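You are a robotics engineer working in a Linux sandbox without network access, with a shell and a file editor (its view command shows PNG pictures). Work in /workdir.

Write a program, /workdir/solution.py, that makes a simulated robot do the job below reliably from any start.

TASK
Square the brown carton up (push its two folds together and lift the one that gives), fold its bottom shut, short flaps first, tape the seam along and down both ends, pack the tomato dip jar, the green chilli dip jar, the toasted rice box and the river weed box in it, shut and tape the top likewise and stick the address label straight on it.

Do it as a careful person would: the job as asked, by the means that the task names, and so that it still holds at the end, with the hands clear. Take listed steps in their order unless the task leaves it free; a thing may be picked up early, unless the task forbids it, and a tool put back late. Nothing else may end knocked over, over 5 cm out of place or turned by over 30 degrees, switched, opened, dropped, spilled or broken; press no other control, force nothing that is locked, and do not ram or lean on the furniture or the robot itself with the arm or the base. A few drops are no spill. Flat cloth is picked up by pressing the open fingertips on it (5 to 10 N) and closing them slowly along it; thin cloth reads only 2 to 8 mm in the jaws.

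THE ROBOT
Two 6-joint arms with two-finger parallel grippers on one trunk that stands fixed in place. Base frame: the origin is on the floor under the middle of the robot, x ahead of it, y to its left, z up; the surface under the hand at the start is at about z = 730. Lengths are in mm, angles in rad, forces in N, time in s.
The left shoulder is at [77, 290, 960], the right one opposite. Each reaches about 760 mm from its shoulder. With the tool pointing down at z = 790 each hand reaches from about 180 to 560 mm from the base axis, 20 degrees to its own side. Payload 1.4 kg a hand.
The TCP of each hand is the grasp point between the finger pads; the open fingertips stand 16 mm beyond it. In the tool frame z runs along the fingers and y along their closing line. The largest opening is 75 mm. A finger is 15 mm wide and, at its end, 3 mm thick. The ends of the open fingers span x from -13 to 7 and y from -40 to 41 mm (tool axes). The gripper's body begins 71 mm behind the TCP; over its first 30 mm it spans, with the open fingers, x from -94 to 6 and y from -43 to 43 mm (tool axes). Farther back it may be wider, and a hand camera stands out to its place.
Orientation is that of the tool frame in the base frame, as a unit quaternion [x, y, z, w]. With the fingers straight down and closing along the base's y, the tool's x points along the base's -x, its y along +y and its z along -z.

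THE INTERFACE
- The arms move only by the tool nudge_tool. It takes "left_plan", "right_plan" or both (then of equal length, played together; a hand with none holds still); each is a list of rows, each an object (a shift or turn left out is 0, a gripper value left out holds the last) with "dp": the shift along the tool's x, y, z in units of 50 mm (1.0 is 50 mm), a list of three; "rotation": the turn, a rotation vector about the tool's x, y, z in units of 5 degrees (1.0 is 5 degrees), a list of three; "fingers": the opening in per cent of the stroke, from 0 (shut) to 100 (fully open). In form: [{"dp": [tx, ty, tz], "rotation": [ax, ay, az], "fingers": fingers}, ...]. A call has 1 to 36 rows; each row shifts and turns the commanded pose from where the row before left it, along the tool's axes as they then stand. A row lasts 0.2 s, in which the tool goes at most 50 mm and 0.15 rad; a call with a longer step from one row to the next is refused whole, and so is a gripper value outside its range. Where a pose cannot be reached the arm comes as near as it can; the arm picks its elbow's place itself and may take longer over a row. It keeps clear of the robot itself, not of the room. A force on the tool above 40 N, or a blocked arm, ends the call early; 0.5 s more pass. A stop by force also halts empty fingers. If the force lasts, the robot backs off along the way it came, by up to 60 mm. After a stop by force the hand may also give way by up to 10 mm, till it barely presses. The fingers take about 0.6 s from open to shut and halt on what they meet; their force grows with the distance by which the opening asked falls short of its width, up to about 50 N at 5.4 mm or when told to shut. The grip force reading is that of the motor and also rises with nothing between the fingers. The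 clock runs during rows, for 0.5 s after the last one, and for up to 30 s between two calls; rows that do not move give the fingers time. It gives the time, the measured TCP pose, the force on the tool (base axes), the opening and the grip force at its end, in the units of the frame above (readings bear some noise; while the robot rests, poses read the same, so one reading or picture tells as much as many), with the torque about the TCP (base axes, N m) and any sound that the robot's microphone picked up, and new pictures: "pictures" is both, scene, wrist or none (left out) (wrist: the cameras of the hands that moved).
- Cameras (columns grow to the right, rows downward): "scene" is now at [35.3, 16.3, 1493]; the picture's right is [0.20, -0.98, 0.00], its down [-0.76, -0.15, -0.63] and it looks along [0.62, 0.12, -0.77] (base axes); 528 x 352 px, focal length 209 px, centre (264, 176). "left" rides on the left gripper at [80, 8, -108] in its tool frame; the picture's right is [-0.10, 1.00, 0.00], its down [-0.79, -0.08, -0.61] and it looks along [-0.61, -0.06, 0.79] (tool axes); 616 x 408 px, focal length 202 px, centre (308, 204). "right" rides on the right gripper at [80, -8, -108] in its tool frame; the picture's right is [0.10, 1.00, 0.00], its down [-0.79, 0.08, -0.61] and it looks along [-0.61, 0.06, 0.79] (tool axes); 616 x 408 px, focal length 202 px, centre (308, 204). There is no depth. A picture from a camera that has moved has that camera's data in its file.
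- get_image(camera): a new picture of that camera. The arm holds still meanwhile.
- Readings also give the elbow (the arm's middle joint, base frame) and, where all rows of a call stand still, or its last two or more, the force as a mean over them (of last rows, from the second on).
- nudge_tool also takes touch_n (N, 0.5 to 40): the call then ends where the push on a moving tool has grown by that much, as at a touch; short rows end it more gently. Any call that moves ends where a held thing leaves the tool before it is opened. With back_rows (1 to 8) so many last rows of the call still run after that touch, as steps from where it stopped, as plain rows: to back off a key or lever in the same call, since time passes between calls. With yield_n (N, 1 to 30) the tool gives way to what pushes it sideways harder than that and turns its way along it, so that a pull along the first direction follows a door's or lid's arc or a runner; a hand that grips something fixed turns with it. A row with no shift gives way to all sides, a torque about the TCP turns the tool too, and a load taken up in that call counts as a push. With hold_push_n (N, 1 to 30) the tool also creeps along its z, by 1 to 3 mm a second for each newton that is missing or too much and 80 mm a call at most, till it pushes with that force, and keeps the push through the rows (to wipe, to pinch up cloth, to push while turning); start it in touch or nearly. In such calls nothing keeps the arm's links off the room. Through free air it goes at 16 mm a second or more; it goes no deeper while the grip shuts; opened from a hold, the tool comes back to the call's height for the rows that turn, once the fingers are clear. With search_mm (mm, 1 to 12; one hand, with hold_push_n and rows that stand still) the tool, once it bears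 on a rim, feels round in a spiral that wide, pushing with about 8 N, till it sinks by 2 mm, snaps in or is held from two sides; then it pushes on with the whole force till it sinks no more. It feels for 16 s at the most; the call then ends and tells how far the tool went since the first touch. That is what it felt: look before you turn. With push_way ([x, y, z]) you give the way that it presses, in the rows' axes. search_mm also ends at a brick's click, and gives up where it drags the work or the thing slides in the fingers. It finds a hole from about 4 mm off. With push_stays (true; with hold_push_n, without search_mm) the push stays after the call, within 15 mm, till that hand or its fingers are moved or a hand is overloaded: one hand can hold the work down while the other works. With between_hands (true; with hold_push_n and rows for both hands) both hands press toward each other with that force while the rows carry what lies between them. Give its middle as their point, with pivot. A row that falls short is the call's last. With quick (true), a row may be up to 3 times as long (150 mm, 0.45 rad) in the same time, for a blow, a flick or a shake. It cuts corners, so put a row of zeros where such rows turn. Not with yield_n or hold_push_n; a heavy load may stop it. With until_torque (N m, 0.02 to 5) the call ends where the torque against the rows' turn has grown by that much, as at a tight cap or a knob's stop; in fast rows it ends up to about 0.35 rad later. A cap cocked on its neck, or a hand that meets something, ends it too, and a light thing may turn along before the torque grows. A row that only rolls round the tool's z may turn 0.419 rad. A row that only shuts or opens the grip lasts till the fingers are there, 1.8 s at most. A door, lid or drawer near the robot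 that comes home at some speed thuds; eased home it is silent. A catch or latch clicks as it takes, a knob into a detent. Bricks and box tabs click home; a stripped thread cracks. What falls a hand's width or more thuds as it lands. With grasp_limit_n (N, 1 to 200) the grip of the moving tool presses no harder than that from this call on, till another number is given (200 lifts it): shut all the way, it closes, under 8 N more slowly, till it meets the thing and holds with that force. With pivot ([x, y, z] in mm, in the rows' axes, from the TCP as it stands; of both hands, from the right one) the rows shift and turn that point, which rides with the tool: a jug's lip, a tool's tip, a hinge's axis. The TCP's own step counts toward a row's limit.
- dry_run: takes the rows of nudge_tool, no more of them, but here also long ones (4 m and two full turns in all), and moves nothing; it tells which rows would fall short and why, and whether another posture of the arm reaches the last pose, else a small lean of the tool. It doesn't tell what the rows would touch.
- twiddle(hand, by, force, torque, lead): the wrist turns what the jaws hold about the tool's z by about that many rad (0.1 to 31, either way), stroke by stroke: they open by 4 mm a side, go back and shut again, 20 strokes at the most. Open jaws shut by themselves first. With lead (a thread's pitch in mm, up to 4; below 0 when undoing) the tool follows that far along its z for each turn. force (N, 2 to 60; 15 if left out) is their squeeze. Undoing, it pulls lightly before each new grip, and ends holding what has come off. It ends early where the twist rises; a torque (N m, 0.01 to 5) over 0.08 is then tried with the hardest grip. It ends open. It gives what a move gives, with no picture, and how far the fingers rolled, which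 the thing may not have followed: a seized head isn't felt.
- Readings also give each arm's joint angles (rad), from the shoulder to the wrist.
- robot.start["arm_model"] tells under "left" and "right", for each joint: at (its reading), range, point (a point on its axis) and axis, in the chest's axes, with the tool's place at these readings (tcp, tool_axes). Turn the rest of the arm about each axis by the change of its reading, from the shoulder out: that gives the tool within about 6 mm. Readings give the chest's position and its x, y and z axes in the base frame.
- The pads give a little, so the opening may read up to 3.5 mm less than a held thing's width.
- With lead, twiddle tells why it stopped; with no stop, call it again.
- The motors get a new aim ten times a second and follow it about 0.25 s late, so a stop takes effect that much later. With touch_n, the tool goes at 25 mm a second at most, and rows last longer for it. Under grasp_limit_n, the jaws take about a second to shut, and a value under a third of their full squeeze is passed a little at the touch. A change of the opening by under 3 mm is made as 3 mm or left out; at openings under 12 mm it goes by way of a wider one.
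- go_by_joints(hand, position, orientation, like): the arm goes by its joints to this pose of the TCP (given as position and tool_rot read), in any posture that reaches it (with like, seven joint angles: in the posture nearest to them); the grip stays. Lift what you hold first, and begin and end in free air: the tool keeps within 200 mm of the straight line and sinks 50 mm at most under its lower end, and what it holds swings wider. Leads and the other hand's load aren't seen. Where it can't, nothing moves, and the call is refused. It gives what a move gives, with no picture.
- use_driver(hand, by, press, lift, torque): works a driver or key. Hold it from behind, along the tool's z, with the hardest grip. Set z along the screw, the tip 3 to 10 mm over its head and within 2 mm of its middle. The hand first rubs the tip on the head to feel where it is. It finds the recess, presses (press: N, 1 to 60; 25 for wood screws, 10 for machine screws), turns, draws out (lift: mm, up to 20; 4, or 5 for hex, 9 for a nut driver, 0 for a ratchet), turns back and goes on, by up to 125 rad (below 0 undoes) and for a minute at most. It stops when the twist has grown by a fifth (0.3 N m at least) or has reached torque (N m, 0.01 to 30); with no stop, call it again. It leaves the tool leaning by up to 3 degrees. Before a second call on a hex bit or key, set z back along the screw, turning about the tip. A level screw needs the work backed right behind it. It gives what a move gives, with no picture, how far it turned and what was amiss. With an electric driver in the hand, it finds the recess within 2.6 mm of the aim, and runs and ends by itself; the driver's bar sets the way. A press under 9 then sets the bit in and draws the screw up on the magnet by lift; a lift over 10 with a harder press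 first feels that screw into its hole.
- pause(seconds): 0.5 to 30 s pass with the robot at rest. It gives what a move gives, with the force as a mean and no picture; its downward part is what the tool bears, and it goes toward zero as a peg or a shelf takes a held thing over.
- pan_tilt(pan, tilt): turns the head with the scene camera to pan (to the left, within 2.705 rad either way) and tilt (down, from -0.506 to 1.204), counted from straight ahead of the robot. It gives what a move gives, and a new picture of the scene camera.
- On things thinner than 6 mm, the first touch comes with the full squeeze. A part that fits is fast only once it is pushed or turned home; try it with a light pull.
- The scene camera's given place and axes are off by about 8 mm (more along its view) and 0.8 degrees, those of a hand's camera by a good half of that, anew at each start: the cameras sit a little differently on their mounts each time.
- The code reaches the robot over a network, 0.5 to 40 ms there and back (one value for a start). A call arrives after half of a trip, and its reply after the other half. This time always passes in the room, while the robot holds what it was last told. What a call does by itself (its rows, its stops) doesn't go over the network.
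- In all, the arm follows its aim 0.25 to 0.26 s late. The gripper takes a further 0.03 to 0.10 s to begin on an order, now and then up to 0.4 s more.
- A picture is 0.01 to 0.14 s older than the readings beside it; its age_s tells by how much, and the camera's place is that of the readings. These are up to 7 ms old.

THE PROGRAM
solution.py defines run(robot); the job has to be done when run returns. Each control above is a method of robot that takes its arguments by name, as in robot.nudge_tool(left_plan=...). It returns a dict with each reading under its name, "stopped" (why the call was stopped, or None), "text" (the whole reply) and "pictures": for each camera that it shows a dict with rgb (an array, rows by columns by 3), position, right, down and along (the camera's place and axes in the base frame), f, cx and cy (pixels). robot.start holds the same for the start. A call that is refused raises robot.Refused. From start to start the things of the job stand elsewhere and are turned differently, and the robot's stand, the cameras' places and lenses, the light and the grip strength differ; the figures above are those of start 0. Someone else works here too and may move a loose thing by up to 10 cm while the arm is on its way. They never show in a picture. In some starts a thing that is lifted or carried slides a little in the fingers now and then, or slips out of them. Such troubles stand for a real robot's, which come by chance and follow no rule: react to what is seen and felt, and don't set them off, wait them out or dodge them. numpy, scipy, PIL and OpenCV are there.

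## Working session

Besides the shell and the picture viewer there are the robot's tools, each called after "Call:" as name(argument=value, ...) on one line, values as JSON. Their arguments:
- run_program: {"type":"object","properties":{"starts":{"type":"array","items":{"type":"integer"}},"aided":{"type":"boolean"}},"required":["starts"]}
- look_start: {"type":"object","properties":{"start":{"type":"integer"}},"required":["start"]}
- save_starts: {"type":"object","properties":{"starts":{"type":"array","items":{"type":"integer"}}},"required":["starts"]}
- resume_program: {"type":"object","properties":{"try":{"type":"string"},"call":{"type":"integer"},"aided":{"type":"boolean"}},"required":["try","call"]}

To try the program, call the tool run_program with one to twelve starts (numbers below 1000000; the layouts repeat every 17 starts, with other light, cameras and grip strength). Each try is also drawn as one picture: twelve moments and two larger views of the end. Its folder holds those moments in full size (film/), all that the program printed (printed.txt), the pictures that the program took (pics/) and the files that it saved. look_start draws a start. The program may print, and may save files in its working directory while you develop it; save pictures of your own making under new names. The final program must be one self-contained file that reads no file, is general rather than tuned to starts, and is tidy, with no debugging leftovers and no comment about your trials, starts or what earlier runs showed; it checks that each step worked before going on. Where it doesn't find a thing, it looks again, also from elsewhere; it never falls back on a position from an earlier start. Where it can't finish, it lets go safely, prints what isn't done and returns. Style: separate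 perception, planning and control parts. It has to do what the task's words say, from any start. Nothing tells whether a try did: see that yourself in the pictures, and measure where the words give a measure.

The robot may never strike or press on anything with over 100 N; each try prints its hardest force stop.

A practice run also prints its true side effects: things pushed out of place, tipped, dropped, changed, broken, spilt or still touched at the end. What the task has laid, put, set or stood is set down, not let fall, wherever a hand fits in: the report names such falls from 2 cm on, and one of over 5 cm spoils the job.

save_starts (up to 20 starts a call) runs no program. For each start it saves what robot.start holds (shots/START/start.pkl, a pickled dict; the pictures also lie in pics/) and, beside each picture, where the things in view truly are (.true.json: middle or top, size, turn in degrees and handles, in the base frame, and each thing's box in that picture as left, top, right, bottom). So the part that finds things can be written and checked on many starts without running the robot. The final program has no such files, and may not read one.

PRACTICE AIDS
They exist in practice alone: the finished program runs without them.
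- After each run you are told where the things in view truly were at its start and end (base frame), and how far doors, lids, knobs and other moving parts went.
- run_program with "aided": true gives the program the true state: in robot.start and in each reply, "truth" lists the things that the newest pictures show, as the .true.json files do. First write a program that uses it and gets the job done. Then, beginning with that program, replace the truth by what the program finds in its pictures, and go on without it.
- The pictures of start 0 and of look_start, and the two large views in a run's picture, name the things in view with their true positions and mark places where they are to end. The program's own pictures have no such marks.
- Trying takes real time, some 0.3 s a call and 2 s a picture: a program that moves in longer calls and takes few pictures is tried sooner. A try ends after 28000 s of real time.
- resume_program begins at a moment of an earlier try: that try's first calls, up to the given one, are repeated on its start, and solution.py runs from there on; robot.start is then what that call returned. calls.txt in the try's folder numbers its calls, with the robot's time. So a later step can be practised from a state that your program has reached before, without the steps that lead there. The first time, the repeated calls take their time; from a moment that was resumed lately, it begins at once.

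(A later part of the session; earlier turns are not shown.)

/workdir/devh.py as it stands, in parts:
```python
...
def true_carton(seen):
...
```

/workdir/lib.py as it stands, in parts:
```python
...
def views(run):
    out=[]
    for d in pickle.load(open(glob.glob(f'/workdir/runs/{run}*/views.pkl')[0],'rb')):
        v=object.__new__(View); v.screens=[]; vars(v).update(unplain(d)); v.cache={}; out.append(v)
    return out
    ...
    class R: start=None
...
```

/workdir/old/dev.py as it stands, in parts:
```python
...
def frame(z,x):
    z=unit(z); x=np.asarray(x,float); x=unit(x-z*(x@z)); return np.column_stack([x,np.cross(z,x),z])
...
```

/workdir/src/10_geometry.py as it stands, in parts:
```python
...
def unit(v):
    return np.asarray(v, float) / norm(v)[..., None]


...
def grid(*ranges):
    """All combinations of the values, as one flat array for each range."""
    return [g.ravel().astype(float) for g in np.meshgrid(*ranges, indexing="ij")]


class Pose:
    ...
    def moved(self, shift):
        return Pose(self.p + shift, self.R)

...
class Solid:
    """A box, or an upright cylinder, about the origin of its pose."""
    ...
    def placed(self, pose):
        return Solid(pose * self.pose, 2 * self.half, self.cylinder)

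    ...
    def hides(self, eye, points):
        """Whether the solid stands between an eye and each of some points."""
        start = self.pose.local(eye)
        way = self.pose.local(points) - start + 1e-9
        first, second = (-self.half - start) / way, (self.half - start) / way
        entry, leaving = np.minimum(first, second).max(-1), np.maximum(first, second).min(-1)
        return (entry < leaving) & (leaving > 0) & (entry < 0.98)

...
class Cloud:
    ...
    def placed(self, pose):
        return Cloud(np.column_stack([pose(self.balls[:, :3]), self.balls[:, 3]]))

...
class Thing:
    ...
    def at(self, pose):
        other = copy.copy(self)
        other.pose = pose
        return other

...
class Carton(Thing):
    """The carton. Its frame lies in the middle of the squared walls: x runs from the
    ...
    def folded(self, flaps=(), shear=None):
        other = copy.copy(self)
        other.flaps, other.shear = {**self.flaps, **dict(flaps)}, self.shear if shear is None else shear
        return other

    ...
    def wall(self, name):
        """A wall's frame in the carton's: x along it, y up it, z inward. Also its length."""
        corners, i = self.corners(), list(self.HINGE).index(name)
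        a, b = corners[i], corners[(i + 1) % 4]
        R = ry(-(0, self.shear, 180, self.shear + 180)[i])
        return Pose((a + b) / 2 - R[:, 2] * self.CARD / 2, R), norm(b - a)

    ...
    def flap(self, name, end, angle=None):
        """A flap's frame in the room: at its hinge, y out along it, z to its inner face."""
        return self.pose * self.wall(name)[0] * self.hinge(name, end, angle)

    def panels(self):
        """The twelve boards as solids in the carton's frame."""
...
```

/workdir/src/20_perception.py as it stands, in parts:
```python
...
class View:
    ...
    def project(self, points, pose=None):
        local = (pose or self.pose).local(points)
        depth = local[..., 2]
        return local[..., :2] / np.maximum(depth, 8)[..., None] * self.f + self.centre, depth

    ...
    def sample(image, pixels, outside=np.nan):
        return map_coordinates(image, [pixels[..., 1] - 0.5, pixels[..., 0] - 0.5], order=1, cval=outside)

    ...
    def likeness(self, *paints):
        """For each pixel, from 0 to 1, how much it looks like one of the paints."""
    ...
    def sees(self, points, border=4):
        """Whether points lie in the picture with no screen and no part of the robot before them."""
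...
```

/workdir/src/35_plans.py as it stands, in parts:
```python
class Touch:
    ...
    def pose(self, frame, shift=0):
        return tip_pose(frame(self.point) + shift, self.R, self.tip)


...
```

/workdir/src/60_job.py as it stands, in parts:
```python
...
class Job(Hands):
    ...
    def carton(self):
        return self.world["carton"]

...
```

```bash
cd /workdir && awk -F'[][]' '$2>=923 && $2<=975' runs/111_start11/log.txt | cut -c1-260 | head -70; sed -n 1,60p src/25_finding.py
```

```text
[923] find ['right'] river  [ 476. -141.  737.] yaw -141 | moved [ 9. -9. -0.] | TRUE [([475.0, -143.0, 755.0], -141.0, 0)]
[923] == weed
[923] plan crease 0.0s Touch([ 0.  75.  -1.8] z[   0.    0. -100.] x[ 58. -81.   0.])
[924]      R [413. -49. 913.] lag[1. 1. 0.] w0.0
[926] find ['right'] carton [ 479. -132.  779.] yaw -52 Y[  1.  -1. 100.] sh 90 Fb=90 Rb=90 Rt=-38 Bb=90 Lb=90 | moved [-4. -3.  0.] | TRUE carton [ 482. -133.  780.] yaw -52 Y[  0.  -0. 100.] sh 90 Fb=90 Rt=-36 Bb=90 Lb=90
[927]      R [414. -50. 914.] lag[ 0. -1.  1.] w0.0
[928]      R [414. -50. 916.] lag[ 1. -1.  0.] w0.0
[929]      R [413. -50. 901.] lag[ 1. -1. -0.] p[-0. -0. -6.] F[0. 0. 6.] w0.0
[930]      R [ 459. -109.  842.] lag[0. 2. 5.] p[-0. -0. -6.] F[2. 0. 3.] w0.0
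[931]      R [ 459. -110.  818.] lag[2. 0. 6.] p[-0. -0. -6.] F[0. 0. 2.] w0.0
[932]      R [451. -98. 902.] lag[-1.  2.  3.] w0.0
[934] find ['right'] carton [ 480. -131.  779.] yaw -52 Y[  1.  -1. 100.] sh 90 Fb=90 Rb=90 Rt=-38 Bb=90 Bt=-3 Lb=90 Lt=50 | moved [ 1.  1. -0.] | TRUE carton [ 482. -133.  780.] yaw -52 Y[  0.  -0. 100.] sh 90 Fb=90 Rt=-36 Bb=90 Lb=90 Lt=48
[934] plan crease 0.0s Touch([-0.  75.  -1.8] z[ 22.  -7. -97.] x[-39.  91. -15.])
[935]      R [ 576. -249.  901.] lag[-1. -1. -6.] w0.0
[938] find ['right'] carton [ 479. -133.  779.] yaw -51 Y[  0.  -0. 100.] sh 90 Fb=90 Rb=90 Rt=-37 Bb=90 Lb=90 Lt=50 | moved [-1. -2. -0.] | TRUE carton [ 482. -133.  780.] yaw -52 Y[  0.  -0. 100.] sh 90 Fb=90 Rb=90 Rt=-36 Bb=90 Lt=48
[939]      R [ 574. -249.  893.] lag[-0. -1.  4.] w0.0
[940]      R [ 574. -249.  897.] lag[-0. -0.  0.] w0.0
[941]      R [ 568. -254.  871.] lag[ 5.  4. 10.] p[-0. -0. -6.] F[2. 1. 3.] w0.0
[942]      R [ 499. -187.  859.] lag[18.  8. 25.] p[-0. -0. -6.] F[-0. -0. -0.] w0.0
[943]      R [ 487. -162.  816.] lag[10.  7.  7.] p[-0. -0. -6.] F[ 2. -0.  3.] w0.0
[944]      R [ 508. -171.  900.] lag[2. 1. 4.] w0.0
[946] find ['right'] carton [ 479. -130.  780.] yaw -51 Y[ -1.  -1. 100.] sh 90 Fb=90 Rb=90 Rt=49 Bb=90 Lb=90 Lt=50 | moved [-0.  3.  1.] | TRUE carton [ 482. -133.  780.] yaw -52 Y[ -0.  -0. 100.] sh 90 Fb=90 Rb=90 Rt=-40 Bb=90 Lb=90 Lt=48
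[946] plan flap_turn 0.0s Hold(left <[-85.  60.   0.] x[-50. -87.   0.] z[ 87. -50.   0.]> 30)
[947]      R [ 129. -565.  984.] lag[ 2. -0.  1.] w0.0
[949]      L [461.  10. 907.] lag[ 1. -2.  2.] w29.9
[951] find ['left'] carton [ 478. -130.  780.] yaw -51 Y[ -0.  -1. 100.] sh 90 Fb=90 Rb=90 Rt=38 Bb=90 Lb=90 Lt=50 | moved [-0. -0.  1.] | TRUE carton [ 482. -133.  780.] yaw -52 Y[ -0.  -0. 100.] sh 90 Fb=90 Rb=90 Rt=-40 Bb=90 Lb=90 Lt=48
[952]      L [461.   9. 907.] lag[ 1. -1.  3.] w29.9
[953]      L [462.   8. 908.] lag[ 1. -1.  1.] w29.9
[954]      L [462.   7. 909.] lag[1. 0. 0.] w29.9
[955]      L [493. -30. 886.] lag[-0.  1. -4.] w29.9
[956]      L [493. -30. 885.] lag[-0.  1. -4.] w2.4
[956] plan fold 0.4s Fold(right -44.0 z[ 33.  37. -87.] x[ 29. -91. -28.])
[957]      R [ 569. -177.  884.] lag[ 1. -1. -3.] w0.0
[959] find ['right'] carton [ 480. -132.  779.] yaw -51 Y[ -1.   0. 100.] sh 90 Fb=90 Ft=4 Rb=90 Rt=38 Bb=90 Lb=90 Lt=48 | moved [ 2. -2. -1.] | TRUE carton [ 482. -133.  780.] yaw -52 Y[ -0.  -0. 100.] sh 90 Fb=90 Rb=90 Rt=-40 Lb=90 Lt=48
[960]      R [ 571. -179.  884.] lag[ 2. -0. -3.] w0.0
[961]      R [ 572. -178.  882.] lag[ 0. -1. -0.] w0.0
[962]      R [ 573. -180.  882.] lag[-1.  1. -1.] w0.0
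[963]      R [ 572. -178.  881.] lag[ 0. -1.  1.] w0.0
[964]      R [ 563. -172.  865.] lag[1. 2. 8.] w0.0
[965]      L [493. -30. 886.] lag[-1.  2. -5.] p[ 0. -0. -2.] F[-1.  2.  1.] w2.4 R [ 555. -165.  856.] lag[ 6. -0. 12.] p[-0.  0. -1.] F[-2. -1. -0.] w0.0
[966]      L [494. -30. 888.] lag[-2.  1. -6.] p[ 1. -1. -4.] F[1. 1. 4.] w2.4 R [ 547. -159.  850.] lag[11. -2. 13.] p[-1.  1. -1.] F[-2. -0. -0.] w0.0
[967]      L [494. -30. 888.] lag[-1.  2. -6.] p[ 1. -1. -4.] F[-0.  1.  4.] w2.4 R [ 527. -150.  815.] lag[23.  0. 24.] p[-1.  1. -4.] F[-1. -1.  0.] w0.0
[968]      L [496. -30. 889.] lag[-3.  2. -7.] p[-1.  1. -4.] F[ 1. -2.  6.] w2.4 J0.11@3 R [ 535. -159.  790.] lag[11. 13. 18.] p[ 1. -1. -3.] F[ 1. -0.  1.] w0.0
[969]      L [497. -29. 889.] lag[-4.  1. -8.] p[-1.  2. -4.] F[0. 0. 4.] w2.4 J0.13@3 R [ 550. -168.  775.] lag[ 3. 15.  7.] p[ 1. -2. -2.] F[-2.  1.  1.] w0.0
[970]      L [494. -30. 888.] lag[-1.  2. -6.] p[-0. -0. -4.] F[-1.  2.  5.] w2.4 R [ 552. -152.  865.] lag[2. 1. 8.] w0.0
[970] plan fold 0.8s Fold(left -38.0 z[ -8.  44. -89.] x[-62. -73. -30.])
[971]      R [404. -96. 878.] lag[-3.  2. -2.] w0.0
[974] find ['right'] carton [ 479. -131.  780.] yaw -52 Y[ -0.  -0. 100.] sh 90 Fb=90 Ft=3 Rb=90 Rt=85 Bb=90 Lb=90 Lt=49 | moved [-5.  1.  1.] | TRUE carton [ 482. -133.  780.] yaw -52 Y[ -0.   0. 100.] sh 90 Rb=90 Rt=-40 Lt=48
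[975]      R [397. -95. 873.] lag[1. 1. 4.] w0.0


# ======================================================================
# Perception: finding the table and the things on it
# ======================================================================

class Table:
    """The green table and what bounds it. Its x points to the wall, its y to the left."""

    def __init__(self, view):
        x, y = np.meshgrid(np.arange(0, 1250, 4.0), np.arange(-1000, 700, 4.0), indexing="ij")
        points = np.stack([x, y, 0 * x + TABLE], -1)
        pixels = view.project(points)[0]
        green, white = (view.sample(view.likeness(paint), pixels, 0) > 0.5 for paint in ("table", "white"))
        green = cv2.morphologyEx(green.astype(np.uint8), cv2.MORPH_OPEN, np.ones((3, 3)))
        labels = cv2.connectedComponents(cv2.dilate(green, np.ones((7, 7))))[1] * green
        if not green.any():
            raise Trouble("the table is not in sight")
        top = points[labels == np.argmax(np.bincount(labels[labels > 0])), :2]
        middle, size, angle = cv2.minAreaRect(np.float32(top))
        yaw = wrap(angle + 90 * (size[0] > size[1]), 180)
        self.pose, self.half = on_table(*middle, yaw), vec(min(size), max(size)) / 2
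        if not (200 < self.half[0] and self.half[1] < 600):
            raise Trouble("the table is not wholly in sight")
        self.leaflet = self.find_leaflet(self.pose.local(points), white)

    def find_leaflet(self, local, white):
        """The pose of the foot of the instruction sheet that leans at the back, and its width."""
        white = white & (np.abs(local[..., :2]) < self.half - 10).all(-1)
        labels = cv2.connectedComponents(cv2.morphologyEx(white.astype(np.uint8), cv2.MORPH_CLOSE, np.ones((3, 3))))[1]
        blobs = [local[labels == k] for k in range(1, labels.max() + 1)]
        sheet = max(blobs, key=lambda blob: np.ptp(blob[:, 1]), default=np.zeros((1, 3)))
        if np.ptp(sheet[:, 1]) < 250:
            return self.pose * Pose((self.half[0] - 200, 0, 0)), 2 * self.half[1]
        front = np.percentile(sheet[:, 0], 1)
        foot = sheet[sheet[:, 0] < front + 35, 1]
        return self.pose * Pose((front, (foot.min() + foot.max()) / 2, 0)), np.ptp(foot)

    def inset(self, points):
        """How far points lie within the table's edges."""
        return (self.half - np.abs(self.pose.local(points)[..., :2])).min(-1)

    def in_use(self, point):
        """Whether a point lies over the table and not behind the leaflet's foot."""
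        local, span = self.leaflet[0].local(point), self.leaflet[1]
        return self.inset(point) > -15 and (local[0] < 30 or abs(local[1]) > span / 2)

    def solids(self):
        """The wall, the leaflet, and room for whatever stands on the table to the left."""
        (depth, width), (foot, span) = self.half, self.leaflet
        return [Solid(self.pose * Pose((depth + 100, 0, 300)), (200, 2400, 800)),
                Solid(foot * Pose(vec(0, 0, 0), ry(26)) * Pose((30, 0, 150)), (64, span + 10, 304)),
                Solid(self.pose * Pose((0, width + 335, 0)), (2 * depth, 600, 80)),
                Solid(self.pose * Pose((130, width + 580, 0)), (2 * depth - 200, 600, 440))]


def silhouette(view, bodies):
    mask = np.zeros(view.rgb.shape[:2], np.uint8)
    for body in bodies:
        hull = cv2.convexHull(np.int32(np.clip(16 * (view.project(body)[0] - 0.5), -1e6, 1e6)))
```

```bash
cd /workdir && sed -n 1,135p src/10_geometry.py | grep -v '^$' | head -130
```

```text
import copy
import cv2
import numpy as np
from scipy.ndimage import find_objects, map_coordinates
from scipy.spatial.transform import Rotation
# ======================================================================
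# Geometry: poses, the arm's kinematics and the shapes of the things
# ======================================================================
TABLE = 730.0
PLATE_FRONT, PLATE_TOP = 175.0, 896.0
X, Y, Z = np.eye(3)
class Trouble(Exception):
    """A step did not work."""
def vec(*values):
    return np.array(values, float)
def norm(v):
    return np.linalg.norm(v, axis=-1)
def unit(v):
    return np.asarray(v, float) / norm(v)[..., None]
def cross(a, b):
    return a[..., [1, 2, 0]] * b[..., [2, 0, 1]] - a[..., [2, 0, 1]] * b[..., [1, 2, 0]]
def apply(R, v):
    v = np.asarray(v, float)
    return v @ R.T if R.ndim == 2 else (R @ v[..., None])[..., 0]
def about(axis, radians):
    """Rotations about one of the three coordinate axes."""
    R = np.zeros(np.shape(radians) + (3, 3))
    i, j = (axis + 1) % 3, (axis + 2) % 3
    R[..., axis, axis] = 1
    R[..., i, i] = R[..., j, j] = np.cos(radians)
    R[..., j, i] = np.sin(radians)
    R[..., i, j] = -R[..., j, i]
    return R
def rx(degrees):
    return about(0, np.radians(degrees))
def ry(degrees):
    return about(1, np.radians(degrees))
def rz(degrees):
    return about(2, np.radians(degrees))
def sin(degrees):
    return np.sin(np.radians(degrees))
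def cos(degrees):
    return np.cos(np.radians(degrees))
def exp_rot(v):
    return Rotation.from_rotvec(np.reshape(v, (-1, 3))).as_matrix().reshape(np.shape(v) + (3,))
def log_rot(R):
    return Rotation.from_matrix(R).as_rotvec()
def wrap(degrees, period=360):
    return (degrees + period / 2) % period - period / 2
def heading(v):
    return np.degrees(np.arctan2(v[..., 1], v[..., 0]))
def axes(z, x):
    """The frame whose z is given and whose x is nearest to the given one."""
    z = unit(z)
    x = unit(x - z * (x * z).sum(-1, keepdims=True))
    return np.stack(np.broadcast_arrays(x, cross(z, x), z), -1)
def down(yaw=0, pitch=0, roll=0):
    """Fingers down, pitched forward, headed by yaw and rolled about themselves."""
    return rz(yaw) @ ry(-pitch) @ np.diag([-1.0, 1, -1]) @ rz(roll)
def grid(*ranges):
    """All combinations of the values, as one flat array for each range."""
    return [g.ravel().astype(float) for g in np.meshgrid(*ranges, indexing="ij")]
class Pose:
    """A place and an orientation, or an array of them."""
    def __init__(self, p=(0, 0, 0), R=np.eye(3)):
        p, R = np.asarray(p, float), np.asarray(R, float)
        if p.shape[:-1] != R.shape[:-2]:
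            shape = np.broadcast_shapes(p.shape[:-1], R.shape[:-2])
            p, R = np.broadcast_to(p, shape + (3,)), np.broadcast_to(R, shape + (3, 3))
        self.p, self.R = p, R
    @staticmethod
    def stack(poses, axis=0):
        return Pose(np.stack(np.broadcast_arrays(*[pose.p for pose in poses]), axis),
                    np.stack(np.broadcast_arrays(*[pose.R for pose in poses]), axis))
    def __mul__(self, other):
        return Pose(self(other.p), self.R @ other.R)
    def __call__(self, points):
        return apply(self.R, points) + self.p
    def __getitem__(self, index):
        return Pose(self.p[index], self.R[index])
    def inverse(self):
        R = np.swapaxes(self.R, -1, -2)
        return Pose(-apply(R, self.p), R)
    def local(self, points):
        return apply(np.swapaxes(self.R, -1, -2), points - self.p)
```

```bash
cd /workdir && cat > /tmp/s.py <<'E'
from lib import *
def flap_showing(view, carton, key, angles):
    x, y = grid(np.linspace(-0.45, 0.45, 9) * carton.wall(key[0])[1], range(8, 75, 9))
    frames = [carton.flap(*key, angle) for angle in angles]
    points = np.array([frame(np.column_stack([x, y, 0 * x])) for frame in frames])
    rest = [Solid(panel.pose, 2*panel.half+3).placed(carton.pose) for other, panel in carton.panels().items() if other != key]
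    free = view.sees(points) & ~np.any([panel.hides(view.pose.p, 3 * points - 2 * view.pose.p) for panel in rest], 0)
    card = 2 * view.sample(view.likeness(*carton.paints), view.project(points)[0], 0.5) - 1
    return (free * card).mean(1) * np.abs([frame.R[:, 2] @ unit(frame.p - view.pose.p) for frame in frames])
A=np.arange(-60,100,10)
for run in ('111_start11','109_start5','111_start3'):
    try: V=views(run)
    except Exception as e: print(run,e); continue
    for i,v in enumerate(V):
        if v.name!='scene' or not v.truth: continue
        c=true_carton({t['name']:t for t in v.truth})
        if c is None or c.shear<60: continue
        up='top' if c.pose.R[2,1]>.9 else 'bottom' if c.pose.R[2,1]<-.9 else None
        if not up: continue
        names={tuple(t['name'].split()[2:4]) for t in v.truth}
        if not all((w,up) in names for w in Carton.HINGE): continue
        if up=='top': c=c.folded({(w,'bottom'):90 for w in Carton.HINGE})
        c=c.at(c.pose.moved((-3,0,0)))
        vs=[v]+[u for u in V[max(0,i-1):i] if u.name!='scene' and u.n>=v.n-1]
        o=[]
        for w in Carton.HINGE:
            key=(w,up); t=c.flaps[key]
            s=sum(flap_showing(u,c,key,[t,*A]) for u in vs)
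            b=s[1:].argmax()
            o.append(f"{w[0]} {t:4.0f}:{s[0]:.2f} best {A[b]:3d} {s[1+b]-s[0]:+.2f} at0 {s[7]:+.2f}")
        print(run[-7:],v.n,len(vs),' | '.join(o))
E
python - < /tmp/s.py | cut -c1-220 | head -70
```

```text
start11 199 2 f    0:0.50 best   0 +0.00 at0 +0.50 | r   -0:1.12 best   0 +0.00 at0 +1.12 | b   -7:0.05 best -10 +0.01 at0 +0.04 | l    0:0.38 best   0 +0.00 at0 +0.38
start11 200 1 f    0:-0.00 best  10 +0.00 at0 -0.00 | r   -0:0.52 best   0 +0.00 at0 +0.52 | b   -7:0.06 best -10 +0.01 at0 +0.06 | l    0:0.30 best   0 +0.00 at0 +0.30
start11 201 1 f    0:-0.00 best  10 +0.00 at0 -0.00 | r   -0:0.52 best   0 +0.00 at0 +0.52 | b   -7:0.06 best -10 +0.01 at0 +0.06 | l    0:0.30 best   0 +0.00 at0 +0.30
start11 205 2 f    0:-0.00 best   0 -0.00 at0 -0.00 | r   -0:0.92 best -20 +0.00 at0 +0.92 | b   -7:0.42 best -10 +0.01 at0 +0.37 | l    0:0.35 best   0 +0.00 at0 +0.35
start11 217 2 f   -0:0.06 best   0 +0.00 at0 +0.06 | r   -0:0.69 best -30 +0.05 at0 +0.69 | b   -7:0.33 best -10 +0.04 at0 +0.28 | l    0:0.15 best  10 +0.02 at0 +0.15
start11 220 2 f   -0:0.17 best   0 -0.01 at0 +0.16 | r   -0:0.00 best -20 +0.00 at0 +0.00 | b   -7:0.14 best -10 +0.01 at0 +0.08 | l    0:0.34 best   0 +0.00 at0 +0.34
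start11 228 2 f   -0:0.21 best   0 -0.00 at0 +0.21 | r   -0:0.02 best   0 +0.00 at0 +0.02 | b   -7:0.24 best -10 -0.00 at0 +0.18 | l   51:0.27 best  60 +0.01 at0 -0.28
start11 232 2 f   -0:0.09 best   0 -0.00 at0 +0.09 | r   -0:0.81 best   0 +0.00 at0 +0.81 | b   -7:0.45 best -10 +0.03 at0 +0.36 | l   51:0.27 best  60 +0.01 at0 +0.11
start11 239 2 f   -0:0.13 best   0 -0.01 at0 +0.12 | r   52:0.00 best  40 +0.00 at0 -0.68 | b   -7:0.36 best -10 +0.02 at0 +0.27 | l   51:0.28 best  50 -0.00 at0 +0.11
start11 243 2 f   -0:0.27 best   0 -0.00 at0 +0.27 | r   52:0.00 best  40 +0.00 at0 -0.57 | b   -7:0.18 best -10 -0.01 at0 +0.15 | l   51:0.26 best  60 +0.02 at0 -0.06
start11 251 2 f   -0:0.25 best   0 -0.02 at0 +0.23 | r   52:0.20 best  90 +0.07 at0 -0.14 | b   -7:0.24 best -10 +0.01 at0 +0.21 | l   51:0.29 best  60 -0.01 at0 -0.00
start11 268 2 f   -0:0.16 best  10 +0.03 at0 +0.18 | r   76:0.00 best  40 +0.00 at0 -0.24 | b   -7:0.37 best -10 +0.01 at0 +0.33 | l   51:0.26 best  50 -0.00 at0 +0.06
start11 289 2 f   -1:0.02 best   0 +0.00 at0 +0.02 | r   84:0.03 best  90 +0.00 at0 -0.38 | b   36:0.08 best  30 -0.05 at0 -0.32 | l   87:0.38 best  80 +0.01 at0 -0.11
start11 299 2 f   -1:0.02 best   0 +0.01 at0 +0.03 | r   86:0.03 best  90 +0.00 at0 -0.32 | b   49:0.01 best  50 -0.00 at0 -0.61 | l   87:0.38 best  90 -0.00 at0 -0.09
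start11 303 2 f   -1:0.02 best   0 +0.00 at0 +0.02 | r   86:0.00 best  70 +0.00 at0 -0.75 | b   49:0.01 best  50 -0.00 at0 -0.49 | l   87:0.42 best  70 +0.07 at0 +0.07
start11 311 2 f   50:0.11 best  50 +0.00 at0 -0.16 | r   87:0.00 best  70 +0.00 at0 -0.32 | b   48:0.05 best  50 -0.01 at0 -0.53 | l   87:0.40 best  90 +0.01 at0 +0.02
start11 344 2 f   50:0.13 best  50 -0.00 at0 -0.24 | r   87:0.00 best  50 +0.00 at0 -0.35 | b   48:0.05 best  50 -0.00 at0 -0.17 | l   87:0.22 best  90 +0.05 at0 +0.03
start11 365 2 f   90:0.08 best  60 +0.02 at0 -0.01 | r   90:0.00 best  80 +0.00 at0 -0.25 | b   90:0.00 best  80 +0.00 at0 -0.48 | l   90:0.00 best -10 +0.00 at0 +0.00
start11 461 2 f   90:0.07 best  90 +0.00 at0 -0.11 | r   90:0.00 best  80 +0.00 at0 -1.15 | b   90:0.00 best  90 +0.00 at0 -0.65 | l   90:0.00 best  80 +0.00 at0 -0.14
start11 474 1 f   90:0.06 best  80 +0.01 at0 -0.01 | r   90:0.00 best  70 +0.00 at0 -0.41 | b   90:0.01 best  90 +0.00 at0 -0.39 | l   90:0.00 best  70 +0.00 at0 -0.04
start11 604 2 f   90:0.07 best  90 -0.01 at0 -0.14 | r   90:0.00 best  80 +0.00 at0 -1.20 | b   90:0.01 best  90 +0.00 at0 -0.62 | l   90:0.00 best  80 +0.00 at0 -0.17
start11 642 2 f    0:0.12 best   0 -0.00 at0 +0.12 | r    0:1.08 best   0 +0.00 at0 +1.08 | b    0:0.45 best -30 +0.05 at0 +0.45 | l    0:0.03 best  10 +0.01 at0 +0.03
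start11 643 1 f    0:0.12 best   0 -0.00 at0 +0.12 | r    0:0.38 best   0 +0.00 at0 +0.38 | b    0:0.00 best   0 +0.00 at0 +0.00 | l    0:0.00 best   0 +0.00 at0 +0.00
start11 683 2 f    0:-0.13 best  20 +0.14 at0 -0.13 | r    0:0.33 best   0 +0.00 at0 +0.33 | b    0:0.05 best   0 +0.00 at0 +0.05 | l    0:0.00 best   0 +0.00 at0 +0.00
start11 685 2 f    0:0.01 best  10 +0.01 at0 +0.01 | r    0:0.34 best   0 +0.00 at0 +0.34 | b    0:0.05 best   0 +0.00 at0 +0.05 | l    0:0.00 best   0 +0.00 at0 +0.00
start11 701 2 f    0:0.16 best   0 +0.00 at0 +0.16 | r    0:0.38 best   0 +0.00 at0 +0.38 | b    0:0.02 best   0 -0.00 at0 +0.02 | l    0:0.00 best   0 +0.00 at0 +0.00
start11 738 2 f    0:-0.14 best  40 +0.14 at0 -0.14 | r    0:0.19 best   0 +0.00 at0 +0.19 | b    0:0.00 best  10 -0.00 at0 -0.00 | l    0:0.01 best   0 +0.00 at0 +0.01
start11 740 2 f    0:0.12 best   0 -0.00 at0 +0.12 | r    0:0.20 best   0 +0.00 at0 +0.20 | b    0:0.00 best  10 -0.00 at0 -0.00 | l    0:0.01 best   0 +0.00 at0 +0.01
start11 754 2 f    0:0.39 best   0 -0.00 at0 +0.39 | r    0:0.17 best   0 +0.00 at0 +0.17 | b   -1:-0.00 best  10 +0.00 at0 -0.00 | l    0:0.01 best   0 +0.00 at0 +0.01
start11 790 2 f    0:-0.02 best  20 +0.03 at0 -0.03 | r    0:0.26 best   0 +0.00 at0 +0.26 | b   -1:0.07 best   0 -0.01 at0 +0.06 | l    0:0.02 best   0 +0.00 at0 +0.02
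start11 792 2 f    0:0.21 best   0 +0.00 at0 +0.21 | r    0:0.32 best   0 +0.00 at0 +0.32 | b   -1:0.07 best   0 -0.02 at0 +0.06 | l    0:0.02 best   0 +0.00 at0 +0.02
start11 844 2 f    0:0.12 best   0 -0.00 at0 +0.12 | r    0:-0.25 best  40 +0.25 at0 -0.25 | b   -1:-0.00 best  10 +0.00 at0 -0.00 | l    0:0.05 best -20 +0.00 at0 +0.05
start11 846 2 f    0:0.27 best   0 -0.01 at0 +0.26 | r    0:-0.01 best  20 +0.04 at0 -0.01 | b   -1:-0.00 best  10 +0.00 at0 -0.00 | l    0:0.04 best -20 +0.00 at0 +0.04
start11 908 2 f    0:0.08 best   0 +0.00 at0 +0.09 | r  -36:-0.38 best  40 +0.38 at0 -0.24 | b   -2:-0.00 best   0 +0.00 at0 +0.00 | l    0:0.04 best   0 +0.00 at0 +0.04
start11 910 2 f    0:0.29 best   0 +0.00 at0 +0.29 | r  -36:-0.05 best  20 +0.08 at0 +0.01 | b   -2:-0.00 best   0 +0.00 at0 +0.00 | l    0:0.04 best   0 +0.00 at0 +0.04
start11 926 2 f    0:0.06 best   0 +0.00 at0 +0.06 | r  -36:-0.17 best   0 +0.17 at0 +0.00 | b   -2:0.19 best   0 -0.01 at0 +0.18 | l    0:0.31 best   0 +0.00 at0 +0.31
start11 934 2 f    0:0.10 best   0 +0.00 at0 +0.10 | r  -36:0.00 best -60 +0.00 at0 +0.00 | b   -1:0.26 best -10 +0.01 at0 +0.25 | l   48:0.00 best  40 +0.00 at0 -0.41
start11 938 2 f    0:0.19 best   0 -0.00 at0 +0.19 | r  -36:1.31 best -60 +0.13 at0 +0.50 | b   -1:0.12 best -10 -0.00 at0 +0.11 | l   48:0.00 best   0 +0.00 at0 +0.00
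start11 946 2 f    0:0.23 best   0 +0.01 at0 +0.24 | r  -40:0.82 best -60 +0.02 at0 +0.55 | b   -1:0.23 best -10 -0.00 at0 +0.23 | l   48:0.00 best   0 +0.00 at0 +0.00
start11 951 2 f    0:0.13 best   0 -0.00 at0 +0.13 | r  -40:0.67 best -40 +0.01 at0 +0.19 | b   -1:0.26 best -10 +0.01 at0 +0.25 | l   48:0.00 best  40 +0.01 at0 -0.06
start11 959 2 f    2:0.14 best   0 +0.01 at0 +0.15 | r  -40:0.37 best -40 +0.00 at0 +0.26 | b   -1:0.14 best   0 -0.02 at0 +0.12 | l   48:0.08 best  50 -0.01 at0 -0.20
start11 974 2 f    2:0.30 best  10 +0.01 at0 +0.29 | r  -40:0.29 best -40 +0.00 at0 +0.16 | b   -1:0.08 best   0 +0.00 at0 +0.08 | l   48:0.00 best  40 +0.00 at0 -0.08
start11 994 2 f   32:0.06 best  30 -0.01 at0 -0.47 | r  -39:0.70 best -60 +0.06 at0 +0.32 | b   -7:0.01 best -30 +0.03 at0 -0.00 | l   85:0.00 best  70 +0.00 at0 -0.27
start11 1004 2 f   47:0.00 best  70 -0.00 at0 -0.70 | r  -39:0.68 best -60 +0.02 at0 +0.26 | b   -7:0.04 best -10 -0.01 at0 -0.00 | l   87:0.00 best  80 +0.00 at0 -0.30
start11 1008 2 f   47:0.14 best  40 -0.02 at0 -0.56 | r  -39:0.68 best -40 +0.00 at0 +0.29 | b   -7:0.08 best -10 -0.01 at0 +0.06 | l   87:0.00 best  70 +0.00 at0 -0.11
start11 1016 2 f   47:0.08 best  40 -0.02 at0 -0.58 | r  -40:0.57 best -60 +0.03 at0 +0.19 | b   47:0.07 best  50 +0.00 at0 +0.00 | l   87:0.00 best  70 +0.00 at0 -0.17
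start11 1032 2 f   47:0.00 best  30 +0.00 at0 -0.18 | r  -29:0.77 best -40 +0.10 at0 +0.48 | b   47:0.00 best  40 +0.00 at0 -0.25 | l   87:0.00 best  70 +0.00 at0 -0.12
start11 1052 2 f   90:0.00 best  70 +0.00 at0 -0.38 | r  -29:0.59 best -60 +0.01 at0 +0.27 | b   90:0.00 best   0 +0.00 at0 +0.00 | l   90:0.00 best  90 +0.00 at0 -0.00
start11 1099 2 f   53:0.00 best  50 +0.00 at0 -0.74 | r  -25:0.93 best -20 +0.02 at0 +0.53 | b   52:0.00 best  50 +0.00 at0 -0.15 | l   87:0.00 best  80 +0.00 at0 -0.21
start11 1112 1 f   53:0.00 best  40 +0.00 at0 -0.43 | r  -25:0.37 best -20 +0.02 at0 +0.24 | b   52:0.00 best   0 +0.00 at0 +0.00 | l   87:0.00 best  70 +0.00 at0 -0.03
start11 1130 2 f   53:0.00 best  30 +0.00 at0 -0.19 | r  -25:0.88 best -40 +0.05 at0 +0.55 | b   52:0.00 best  40 +0.00 at0 -0.22 | l   87:0.00 best  80 +0.00 at0 -0.13
start11 1150 2 f   90:0.00 best  70 +0.00 at0 -0.42 | r  -25:0.61 best -60 -0.01 at0 +0.32 | b   90:0.00 best   0 +0.00 at0 +0.00 | l   90:0.00 best   0 +0.00 at0 +0.00
start11 1194 2 f   53:0.00 best  40 +0.00 at0 -0.76 | r  -22:0.86 best -20 +0.01 at0 +0.62 | b   52:0.00 best  60 +0.00 at0 -0.11 | l   87:0.00 best  80 +0.00 at0 -0.16
start11 1207 1 f   53:0.00 best  40 +0.00 at0 -0.42 | r  -22:0.36 best -20 +0.01 at0 +0.24 | b   52:0.00 best   0 +0.00 at0 +0.00 | l   87:0.00 best  70 +0.00 at0 -0.03
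start11 1226 2 f   53:0.00 best  30 +0.00 at0 -0.19 | r  -23:0.81 best -40 +0.08 at0 +0.54 | b   52:0.00 best  40 +0.00 at0 -0.25 | l   87:0.00 best  70 +0.00 at0 -0.14
start11 1248 2 f   90:0.00 best  70 +0.00 at0 -0.36 | r  -23:0.61 best -20 -0.02 at0 +0.34 | b   90:0.00 best   0 +0.00 at0 +0.00 | l   90:0.00 best   0 +0.00 at0 +0.00
start11 1302 2 f   53:0.00 best  30 +0.00 at0 -0.19 | r  -23:0.81 best -40 +0.13 at0 +0.54 | b   52:0.00 best  40 +0.00 at0 -0.23 | l   87:0.00 best  80 +0.00 at0 -0.13
start11 1322 2 f   90:0.00 best  70 +0.00 at0 -0.33 | r  -23:0.59 best -60 -0.01 at0 +0.34 | b   90:0.00 best   0 +0.00 at0 +0.00 | l   90:0.00 best -10 +0.00 at0 +0.00
_start5 856 2 f   49:0.02 best  60 +0.04 at0 -0.20 | r   88:0.00 best  60 +0.00 at0 -0.22 | b   48:0.09 best  50 -0.02 at0 -0.26 | l   88:0.00 best  70 +0.00 at0 -0.11
_start5 879 2 f   90:0.00 best  80 +0.00 at0 -0.34 | r   90:0.00 best  80 +0.00 at0 -0.38 | b   90:0.00 best  60 +0.05 at0 -0.03 | l   90:0.00 best -20 +0.00 at0 -0.03
_start5 988 2 f   90:0.00 best  90 +0.00 at0 -0.53 | r   90:0.00 best  80 +0.00 at0 -1.14 | b   90:0.00 best  90 +0.00 at0 -0.05 | l   90:0.00 best  80 +0.00 at0 -0.09
_start5 989 1 f   90:0.00 best  80 +0.00 at0 -0.16 | r   90:0.00 best  70 +0.00 at0 -0.59 | b   90:0.00 best  80 +0.00 at0 -0.03 | l   90:0.00 best -20 +0.00 at0 +0.00
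_start5 991 2 f   90:0.00 best  90 +0.00 at0 -0.51 | r   90:0.00 best  80 +0.00 at0 -1.10 | b   90:0.00 best  90 +0.00 at0 -0.05 | l   90:0.00 best  80 +0.00 at0 -0.09
```

```bash
cd /workdir && cat src/60_job.py
```

```text
# ======================================================================
# The job
# ======================================================================

class Job(Hands):
    """The steps of the job. Each can be begun anew after trouble."""
    ATTEMPTS = 4

    def __init__(self, rig):
        super().__init__(rig)
        self.place = self.gun_home = self.slope = None
        self.attempt = 0

    @property
    def carton(self):
        return self.world["carton"]

    def survey(self):
        """Find everything, and calibrate the arms and the cameras on it."""
        self.world.put(Thing("surroundings", [block((100, 900), (-900, 900), (0, 90)),
                                              block((690, 900), (-900, 900), (0, 400))]))
        self.park(self.left, self.right)
        first, views = self.eyes.find_table(), []
        if "carton" not in self.world.things:
            self.seek(Carton())
        for arm in (self.right, self.left):
            postures = self.plan.lookouts(arm, Planner.flat_frame(self.carton.pose).p, 11, (250, 400), 50)
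            while postures:
                q = postures.pop(int(np.argmin([np.abs(q - arm.q_goal).max() for q in postures])))
                try:
                    self.go(arm, q, 0)
                except Trouble:
                    continue
                views.append(self.rig.look(arm.name))
            self.park(arm)
        if not self.eyes.calibrate(first, views):
            raise Trouble("the cameras could not be calibrated")
        view = self.rig.look("scene")
        for kind in (Gun(), Label(), *GOODS):
            if kind.name not in self.world.things:
                self.seek(kind)
            elif not self.eyes.fit([view], self.world[kind.name], leeway(2, 2), 8):
                self.locate(self.world[kind.name])
        self.place = self.plan.work_place()

    def seek(self, kind):
        """Look all over the table, with both hands' cameras, for a thing that has not been seen yet."""
        for arm, side in ((self.left, 1), (self.right, -1)):
            for q in self.plan.lookouts(arm, self.world.table.pose((-100, 200 * side, 0)), 3, (280, 420), 50):
                self.go(arm, q)
                if self.eyes.discover(self.rig.look(arm.name), kind):
                    return self.park(arm)
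            self.park(arm)
        raise Trouble(f"the {kind.name} was not found")

    # ---------------------------------------------------------------- making room

    def clear(self, rooms, better_not=()):
        """Take the goods out of some rooms, if possible to places outside further ones too. Tells whether all are out."""
        self.eyes.refresh()
        for _ in range(10):
            inside = [good for good in self.world.goods() if good.gap(rooms) < 0]
            if not (any(self.carry(good, self.plan.move_away, rooms, better_not) for good in inside)
                    or any(self.get_at(good, rooms) for good in inside)):
                return not inside
        return False

    def clear_work_place(self):
        rooms = self.plan.work_room(self.place)
        if not (self.clear(rooms) or self.clear(rooms[:1], rooms)):
            raise Trouble("the work place could not be cleared")

    def get_at(self, good, rooms):
        """Make it easier to take a good: take a neighbour away, or pull it nearer. Tells whether there was a way."""
        def plan(packet):
            arm, touch, _ = chosen = best_of(self.plan.pulls(packet), f"reach the {packet.name}")
            return chosen, lambda packet: {arm: Go(touch.pose(packet.pose, 30 * Z), 0)}

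        around = [*rooms, Solid(good.pose, (190, 190, 400), True)]
        for other in sorted(self.world.goods(), key=lambda other: norm(other.pose.p - good.pose.p))[1:]:
            if other.gap(around[-1:]) < 0 and self.carry(other, self.plan.move_away, around):
                return True
        if isinstance(good, Jar) or not self.plan.pulls(good):
            return False
        packet, (arm, touch, goal) = self.approach(good.name, plan)
        self.drag(packet.pose, goal, {arm: touch}, 3.5)
        return bool(self.locate(packet.at(goal), arm))

    def fetch(self, good, choice, *details):
        """Pick a good up with the hold that a choice gives for it. Returns its hand and its goal, or None if there is no choice."""
        def plan(now):
            chosen = first if now is good else choice(now, *details)
            if not chosen:
                raise Trouble(f"no way was found to take the {good.name}")
            return chosen, lambda now: {chosen[0].arm: Go(chosen[0].hover(now.pose), chosen[0].opening)}

        first = choice(good, *details)
        if not first:
            return None
        seen, (hold, goal) = self.approach(good.name, plan)
        self.pick(seen, hold)
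        return hold.arm, goal

    def carry(self, good, choice, *details):
        """Put a good elsewhere on the table. Tells whether the choice gave a way to do so."""
        fetched = self.fetch(good, choice, *details)
        return fetched and self.locate(self.set_down(*fetched), fetched[0])

    def make_room(self):
        """Drag the flat carton to where both hands can square it, with the goods out of their way."""
        def here():
            return Planner.flat_frame(self.carton.pose)

        def squaring_room(frame):
            return [solid.placed(frame) for solid in self.plan.squaring_room()]

        work_room, far_room = self.plan.work_room(self.place), self.plan.far_room(self.place)
        self.locate(self.carton)
        for _ in range(3):
            if self.plan.fold_pitches(here()):
                far = any(good.gap(far_room) < 0 for good in self.world.goods())
                return far and self.clear(far_room + squaring_room(here()), work_room)
            goal, haste = self.plan.squaring_place()
            if not self.clear(Planner.swept_room(here(), goal, haste) + squaring_room(goal), work_room):
                raise Trouble("no room could be made for squaring the carton")
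            for _ in range(6):
                if self.plan.fold_pitches(here()) or np.all(np.less(here().gap(goal), (4, 0.03))):
                    break
                self.drag_carton(goal, haste)
        raise Trouble("the flat carton could not be brought to a place where it can be squared")

    def drag_carton(self, goal, haste):
        def plan(carton):
            start = Planner.flat_frame(carton.pose)
            length, angle = start.gap(goal)
            end = slide(start, goal, np.minimum(1, min(0.65 / (angle + 1e-3), 1 / haste if length > 40 else 1)), haste)
            touches = self.plan.carton_drag(start, end)
            return (touches, end), lambda carton: {
                arm: Go(touch.pose(Planner.flat_frame(carton.pose), 30 * Z), 0) for arm, touch in touches.items()}
        carton, (touches, end) = self.approach("carton", plan)
        self.drag(Planner.flat_frame(carton.pose), end, touches, 4.0)
        self.locate(carton.at(end * Planner.flat_frame(carton.pose).inverse() * carton.pose), self.left, self.right)

    # ---------------------------------------------------------------- squaring and standing

    def square_up(self):
        if self.carton.shear < 70:
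            self.make_room()
            self.square()

    def square(self):
        """Push the folds together, lift the right one, and overbend the walls so that they rest square."""
        arms, heights = (self.left, self.right), (None, (None, 11.0, 8.5)[self.attempt % 3])

        def legs(frame, pitches, places, pushes=(None, None)):
            ways = {}
            for arm, side, pitch, place, height, push in zip(arms, (-1, 1), pitches, places, heights, pushes):
                ways[arm] = Planner.fold_tool(frame, side, pitch, *place, height)
                ways[arm].push = None if push is None else frame.R @ push
            return ways

        def plan(carton):
            pitches = self.plan.fold_pitches(Planner.flat_frame(carton.pose))
            if not pitches:
                raise Trouble("the carton lies where it cannot be squared")
            return pitches, lambda carton: legs(Planner.flat_frame(carton.pose), pitches, ((-192, 18), (192, 24)))

        def tips():
            return np.array([frame.local(arm.pose(leg.at))[::2] for arm, leg in legs(frame, pitches, ((0, 0), (0, 0))).items()])

        def push(rise, force):
            """Have the right fold where it is when its wall has risen by that angle."""
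            place = fold + 150 * vec(cos(rise) - 1, sin(rise) - sin(Carton.FLAT))
            way = unit(vec(foot[0] - place[0], 0, (foot[1] - place[1]) * np.interp(rise, (50, 80), (1, 0))))
            self.bear(legs(frame, pitches, (foot, place), (-force * way[0] * X - Z, force * way)), speed=80)

        carton, pitches = self.approach("carton", plan)
        frame = Planner.flat_frame(carton.pose)
        self.move_all(legs(frame, pitches, ((-192, -1), (192, 5)), (-1.5 * Z, -1.5 * Z)), speed=30)
        self.move_all(legs(frame, pitches, zip((-179, 179), tips()[:, 1]), (1.5 * (X - Z), -1.5 * (X + Z))), speed=30)
        foot, fold = tips()
        more = 2 * min(self.attempt, 2)
        for rise, force in ((2.1, 3.5), (7, 10), (8, 13 + more), (14, 13), (22, 12), (30, 10 + more / 2), (40, 9 + more / 2)):
            push(rise, force)
        if fold[0] - foot[0] - norm(np.subtract(*tips())) < 8:
            for rise, force in ((30, 4), (15, 3), (3, 1)):
                push(rise, force)
            raise Trouble("the fold did not give")
        for rise, force in ((55, 7), (70, 5), (85, 3.5), (100, 2.5)):
            push(rise, force)
        for height in (135, 115):
            self.move_all(legs(frame, pitches, (foot, (fold[0] - 165, height)), (-0.5 * Z, -3 * Z)), speed=40)
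        self.move(self.left, [legs(frame, pitches, [place], [0 * Z])[self.left] for place in Planner.FOLD_WAYS[-1][-2:]])
        for height in (80, 60, 40):
            if self.right.lag[2] > -25:
                self.move(self.right, Planner.fold_tool(frame, 1, pitches[1], fold[0] - 165, height).to, speed=60)
        carton = carton.at(carton.pose.moved(40 * frame.R[:, 0]))
        self.world.put(carton.folded(shear=135))
        self.park(self.left)
        self.move(self.right, Go(Planner.fold_tool(frame, 1, pitches[1], fold[0] - 150, 195).to, push=0 * Z), speed=45)
        self.world.put(carton.folded(shear=87))
        self.park(self.right)
        if abs(self.locate(self.carton, self.left, spread=Carton.LOOSE).shear - 88) > 12:
            raise Trouble("the carton did not stay square")

    def set_up(self, end):
        """Stand the carton at the work place with an end up."""
        for _ in range(5):
            upward = self.carton.pose.R[2, 1] * Carton.ENDS[end]
            if upward > 0.7:
                self.clear_work_place()
                return self.bring_to_place(end)
            if upward < -0.7:
                self.tip_over()
            else:
                self.upend(end)
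        raise Trouble(f"the carton does not stand with its {end} up")

    def upend(self, end):
        """Take the lying carton by its upper long flap and stand it with that end up."""
        def entry(carton, wall, hold, bend):
            return Pose((carton.flap(wall, end) * hold.pose).p, (carton.flap(wall, end, bend) * hold.pose).R)

        def plan(carton):
            wall, hold, bend, _ = chosen = self.plan.upend(end, self.place)
            return chosen, lambda carton: {hold.arm: Go(entry(carton, wall, hold, bend).backed(hold.way_in), hold.opening)}

        carton, (wall, hold, bend, goal) = self.approach("carton", plan, spread=Carton.LOOSE)
        arm = hold.arm
        self.move(arm, entry(carton, wall, hold, bend), speed=80)
        self.move(arm, Go((carton.flap(wall, end, bend) * hold.pose).moved(8 * Z), 30), speed=60)
        self.grip_card(hold)
        self.move(arm, [carton.at(Planner.upending(carton, goal, part)).flap(wall, end, bend * max(0, 1 - 3 * part))
                        * hold.pose for part in np.linspace(0, 1, 7)[1:]])
        self.stand(carton.at(goal).folded({(wall, end): 0}), wall, end, hold)

    def tip_over(self):
        """Lay the upturned carton on its far wall."""
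        self.lead_pinched(Planner.PINCH_AT, self.plan.tipping, hanging=(2, 3, 4))

    def lead_pinched(self, at, way, hanging=()):
        """Lead the carton between a fingertip of each hand through the poses that a way gives for it."""
        def legs(frame, gap=0, force=0, lift=0):
            ways = {arm: -np.sign(touch.point[0]) * frame.R[:, 0] for arm, touch in touches.items()}
            return {arm: Go(touch.pose(frame, -gap * ways[arm]), 0, force * ways[arm] + lift * Z, touch.tip)
                    for arm, touch in touches.items()}

        def plan(carton):
            touches.update(self.plan.pinch(at, way(carton)))
            return None, lambda carton: legs(carton.pose, 30)

        touches, force = {}, Planner.PINCH
        carton, _ = self.approach("carton", plan, spread=Carton.LOOSE)
        frames = way(carton)
        self.move_all(legs(carton.pose), speed=50)
        self.bear(legs(carton.pose, 0, force))
        for i in range(1, len(frames.p)):
            self.move_all(legs(frames[i], 0, force, Carton.WEIGHT / 2 * (i in hanging)), speed=40, rest=3 * (i in hanging))
        self.bear(legs(frames[-1]))
        self.move_all(legs(frames[-1], 35), speed=80)
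        self.locate(self.world.put(carton.at(frames[-1].moved(3 * Z * bool(hanging)))), spread=Carton.LOOSE)

    def stand(self, carton, wall, end, hold):
        """Lower the carton, held by a flap, to where it is to stand, and let it go."""
        self.world.put(carton)
        self.move(hold.arm, carton.flap(wall, end) * hold.pose, speed=50)
        self.rig.settle(hold.arm, within=2.5, tries=2)
        self.release(Hold(hold.arm, hold.pose, 30, 60))
        self.locate(carton, hold.arm, spread=Carton.LOOSE)

    def bring_to_place(self, end, slack=1.0):
        """Take the standing carton to the work place, unless it is there but for some slack."""
        goal = self.carton.standing(self.place, end)
        for _ in range(4):
            if np.all(np.less(self.carton.pose.gap(goal), slack * vec(14, 0.1))):
                return
            self.clear_work_place()
            if self.world.packed or min(self.carton.flaps[wall, end] for wall in Carton.long_walls(end)) > 20:
                self.lead_pinched(20 * Carton.ENDS[end] * Y, lambda carton: carton.pose.towards(goal, np.linspace(0, 1, 3)))
            else:
                self.carry_by_flap(end, goal)
        raise Trouble("the carton could not be brought to the work place")

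    def keep_in_place(self, end):
        """Bring the carton back if it has strayed far, or at all after trouble."""
        self.bring_to_place(end, 1.0 if self.attempt else 2.0)

    def carry_by_flap(self, end, goal):
        def plan(carton):
            wall, hold = chosen = self.plan.shift(end, goal)
            return chosen, lambda carton: {hold.arm: Go(hold.hover(carton.flap(wall, end)), hold.opening)}

        carton, (wall, hold) = self.approach("carton", plan, spread=Carton.LOOSE)
        self.move(hold.arm, carton.flap(wall, end) * hold.pose, speed=80)
        self.grip_card(hold)
        self.move(hold.arm, [(carton.at(carton.pose.towards(goal, part)).flap(wall, end) * hold.pose).moved(22 * Z)
                             for part in np.linspace(0, 1, 4)], speed=100)
        self.stand(carton.at(goal), wall, end, hold)
```

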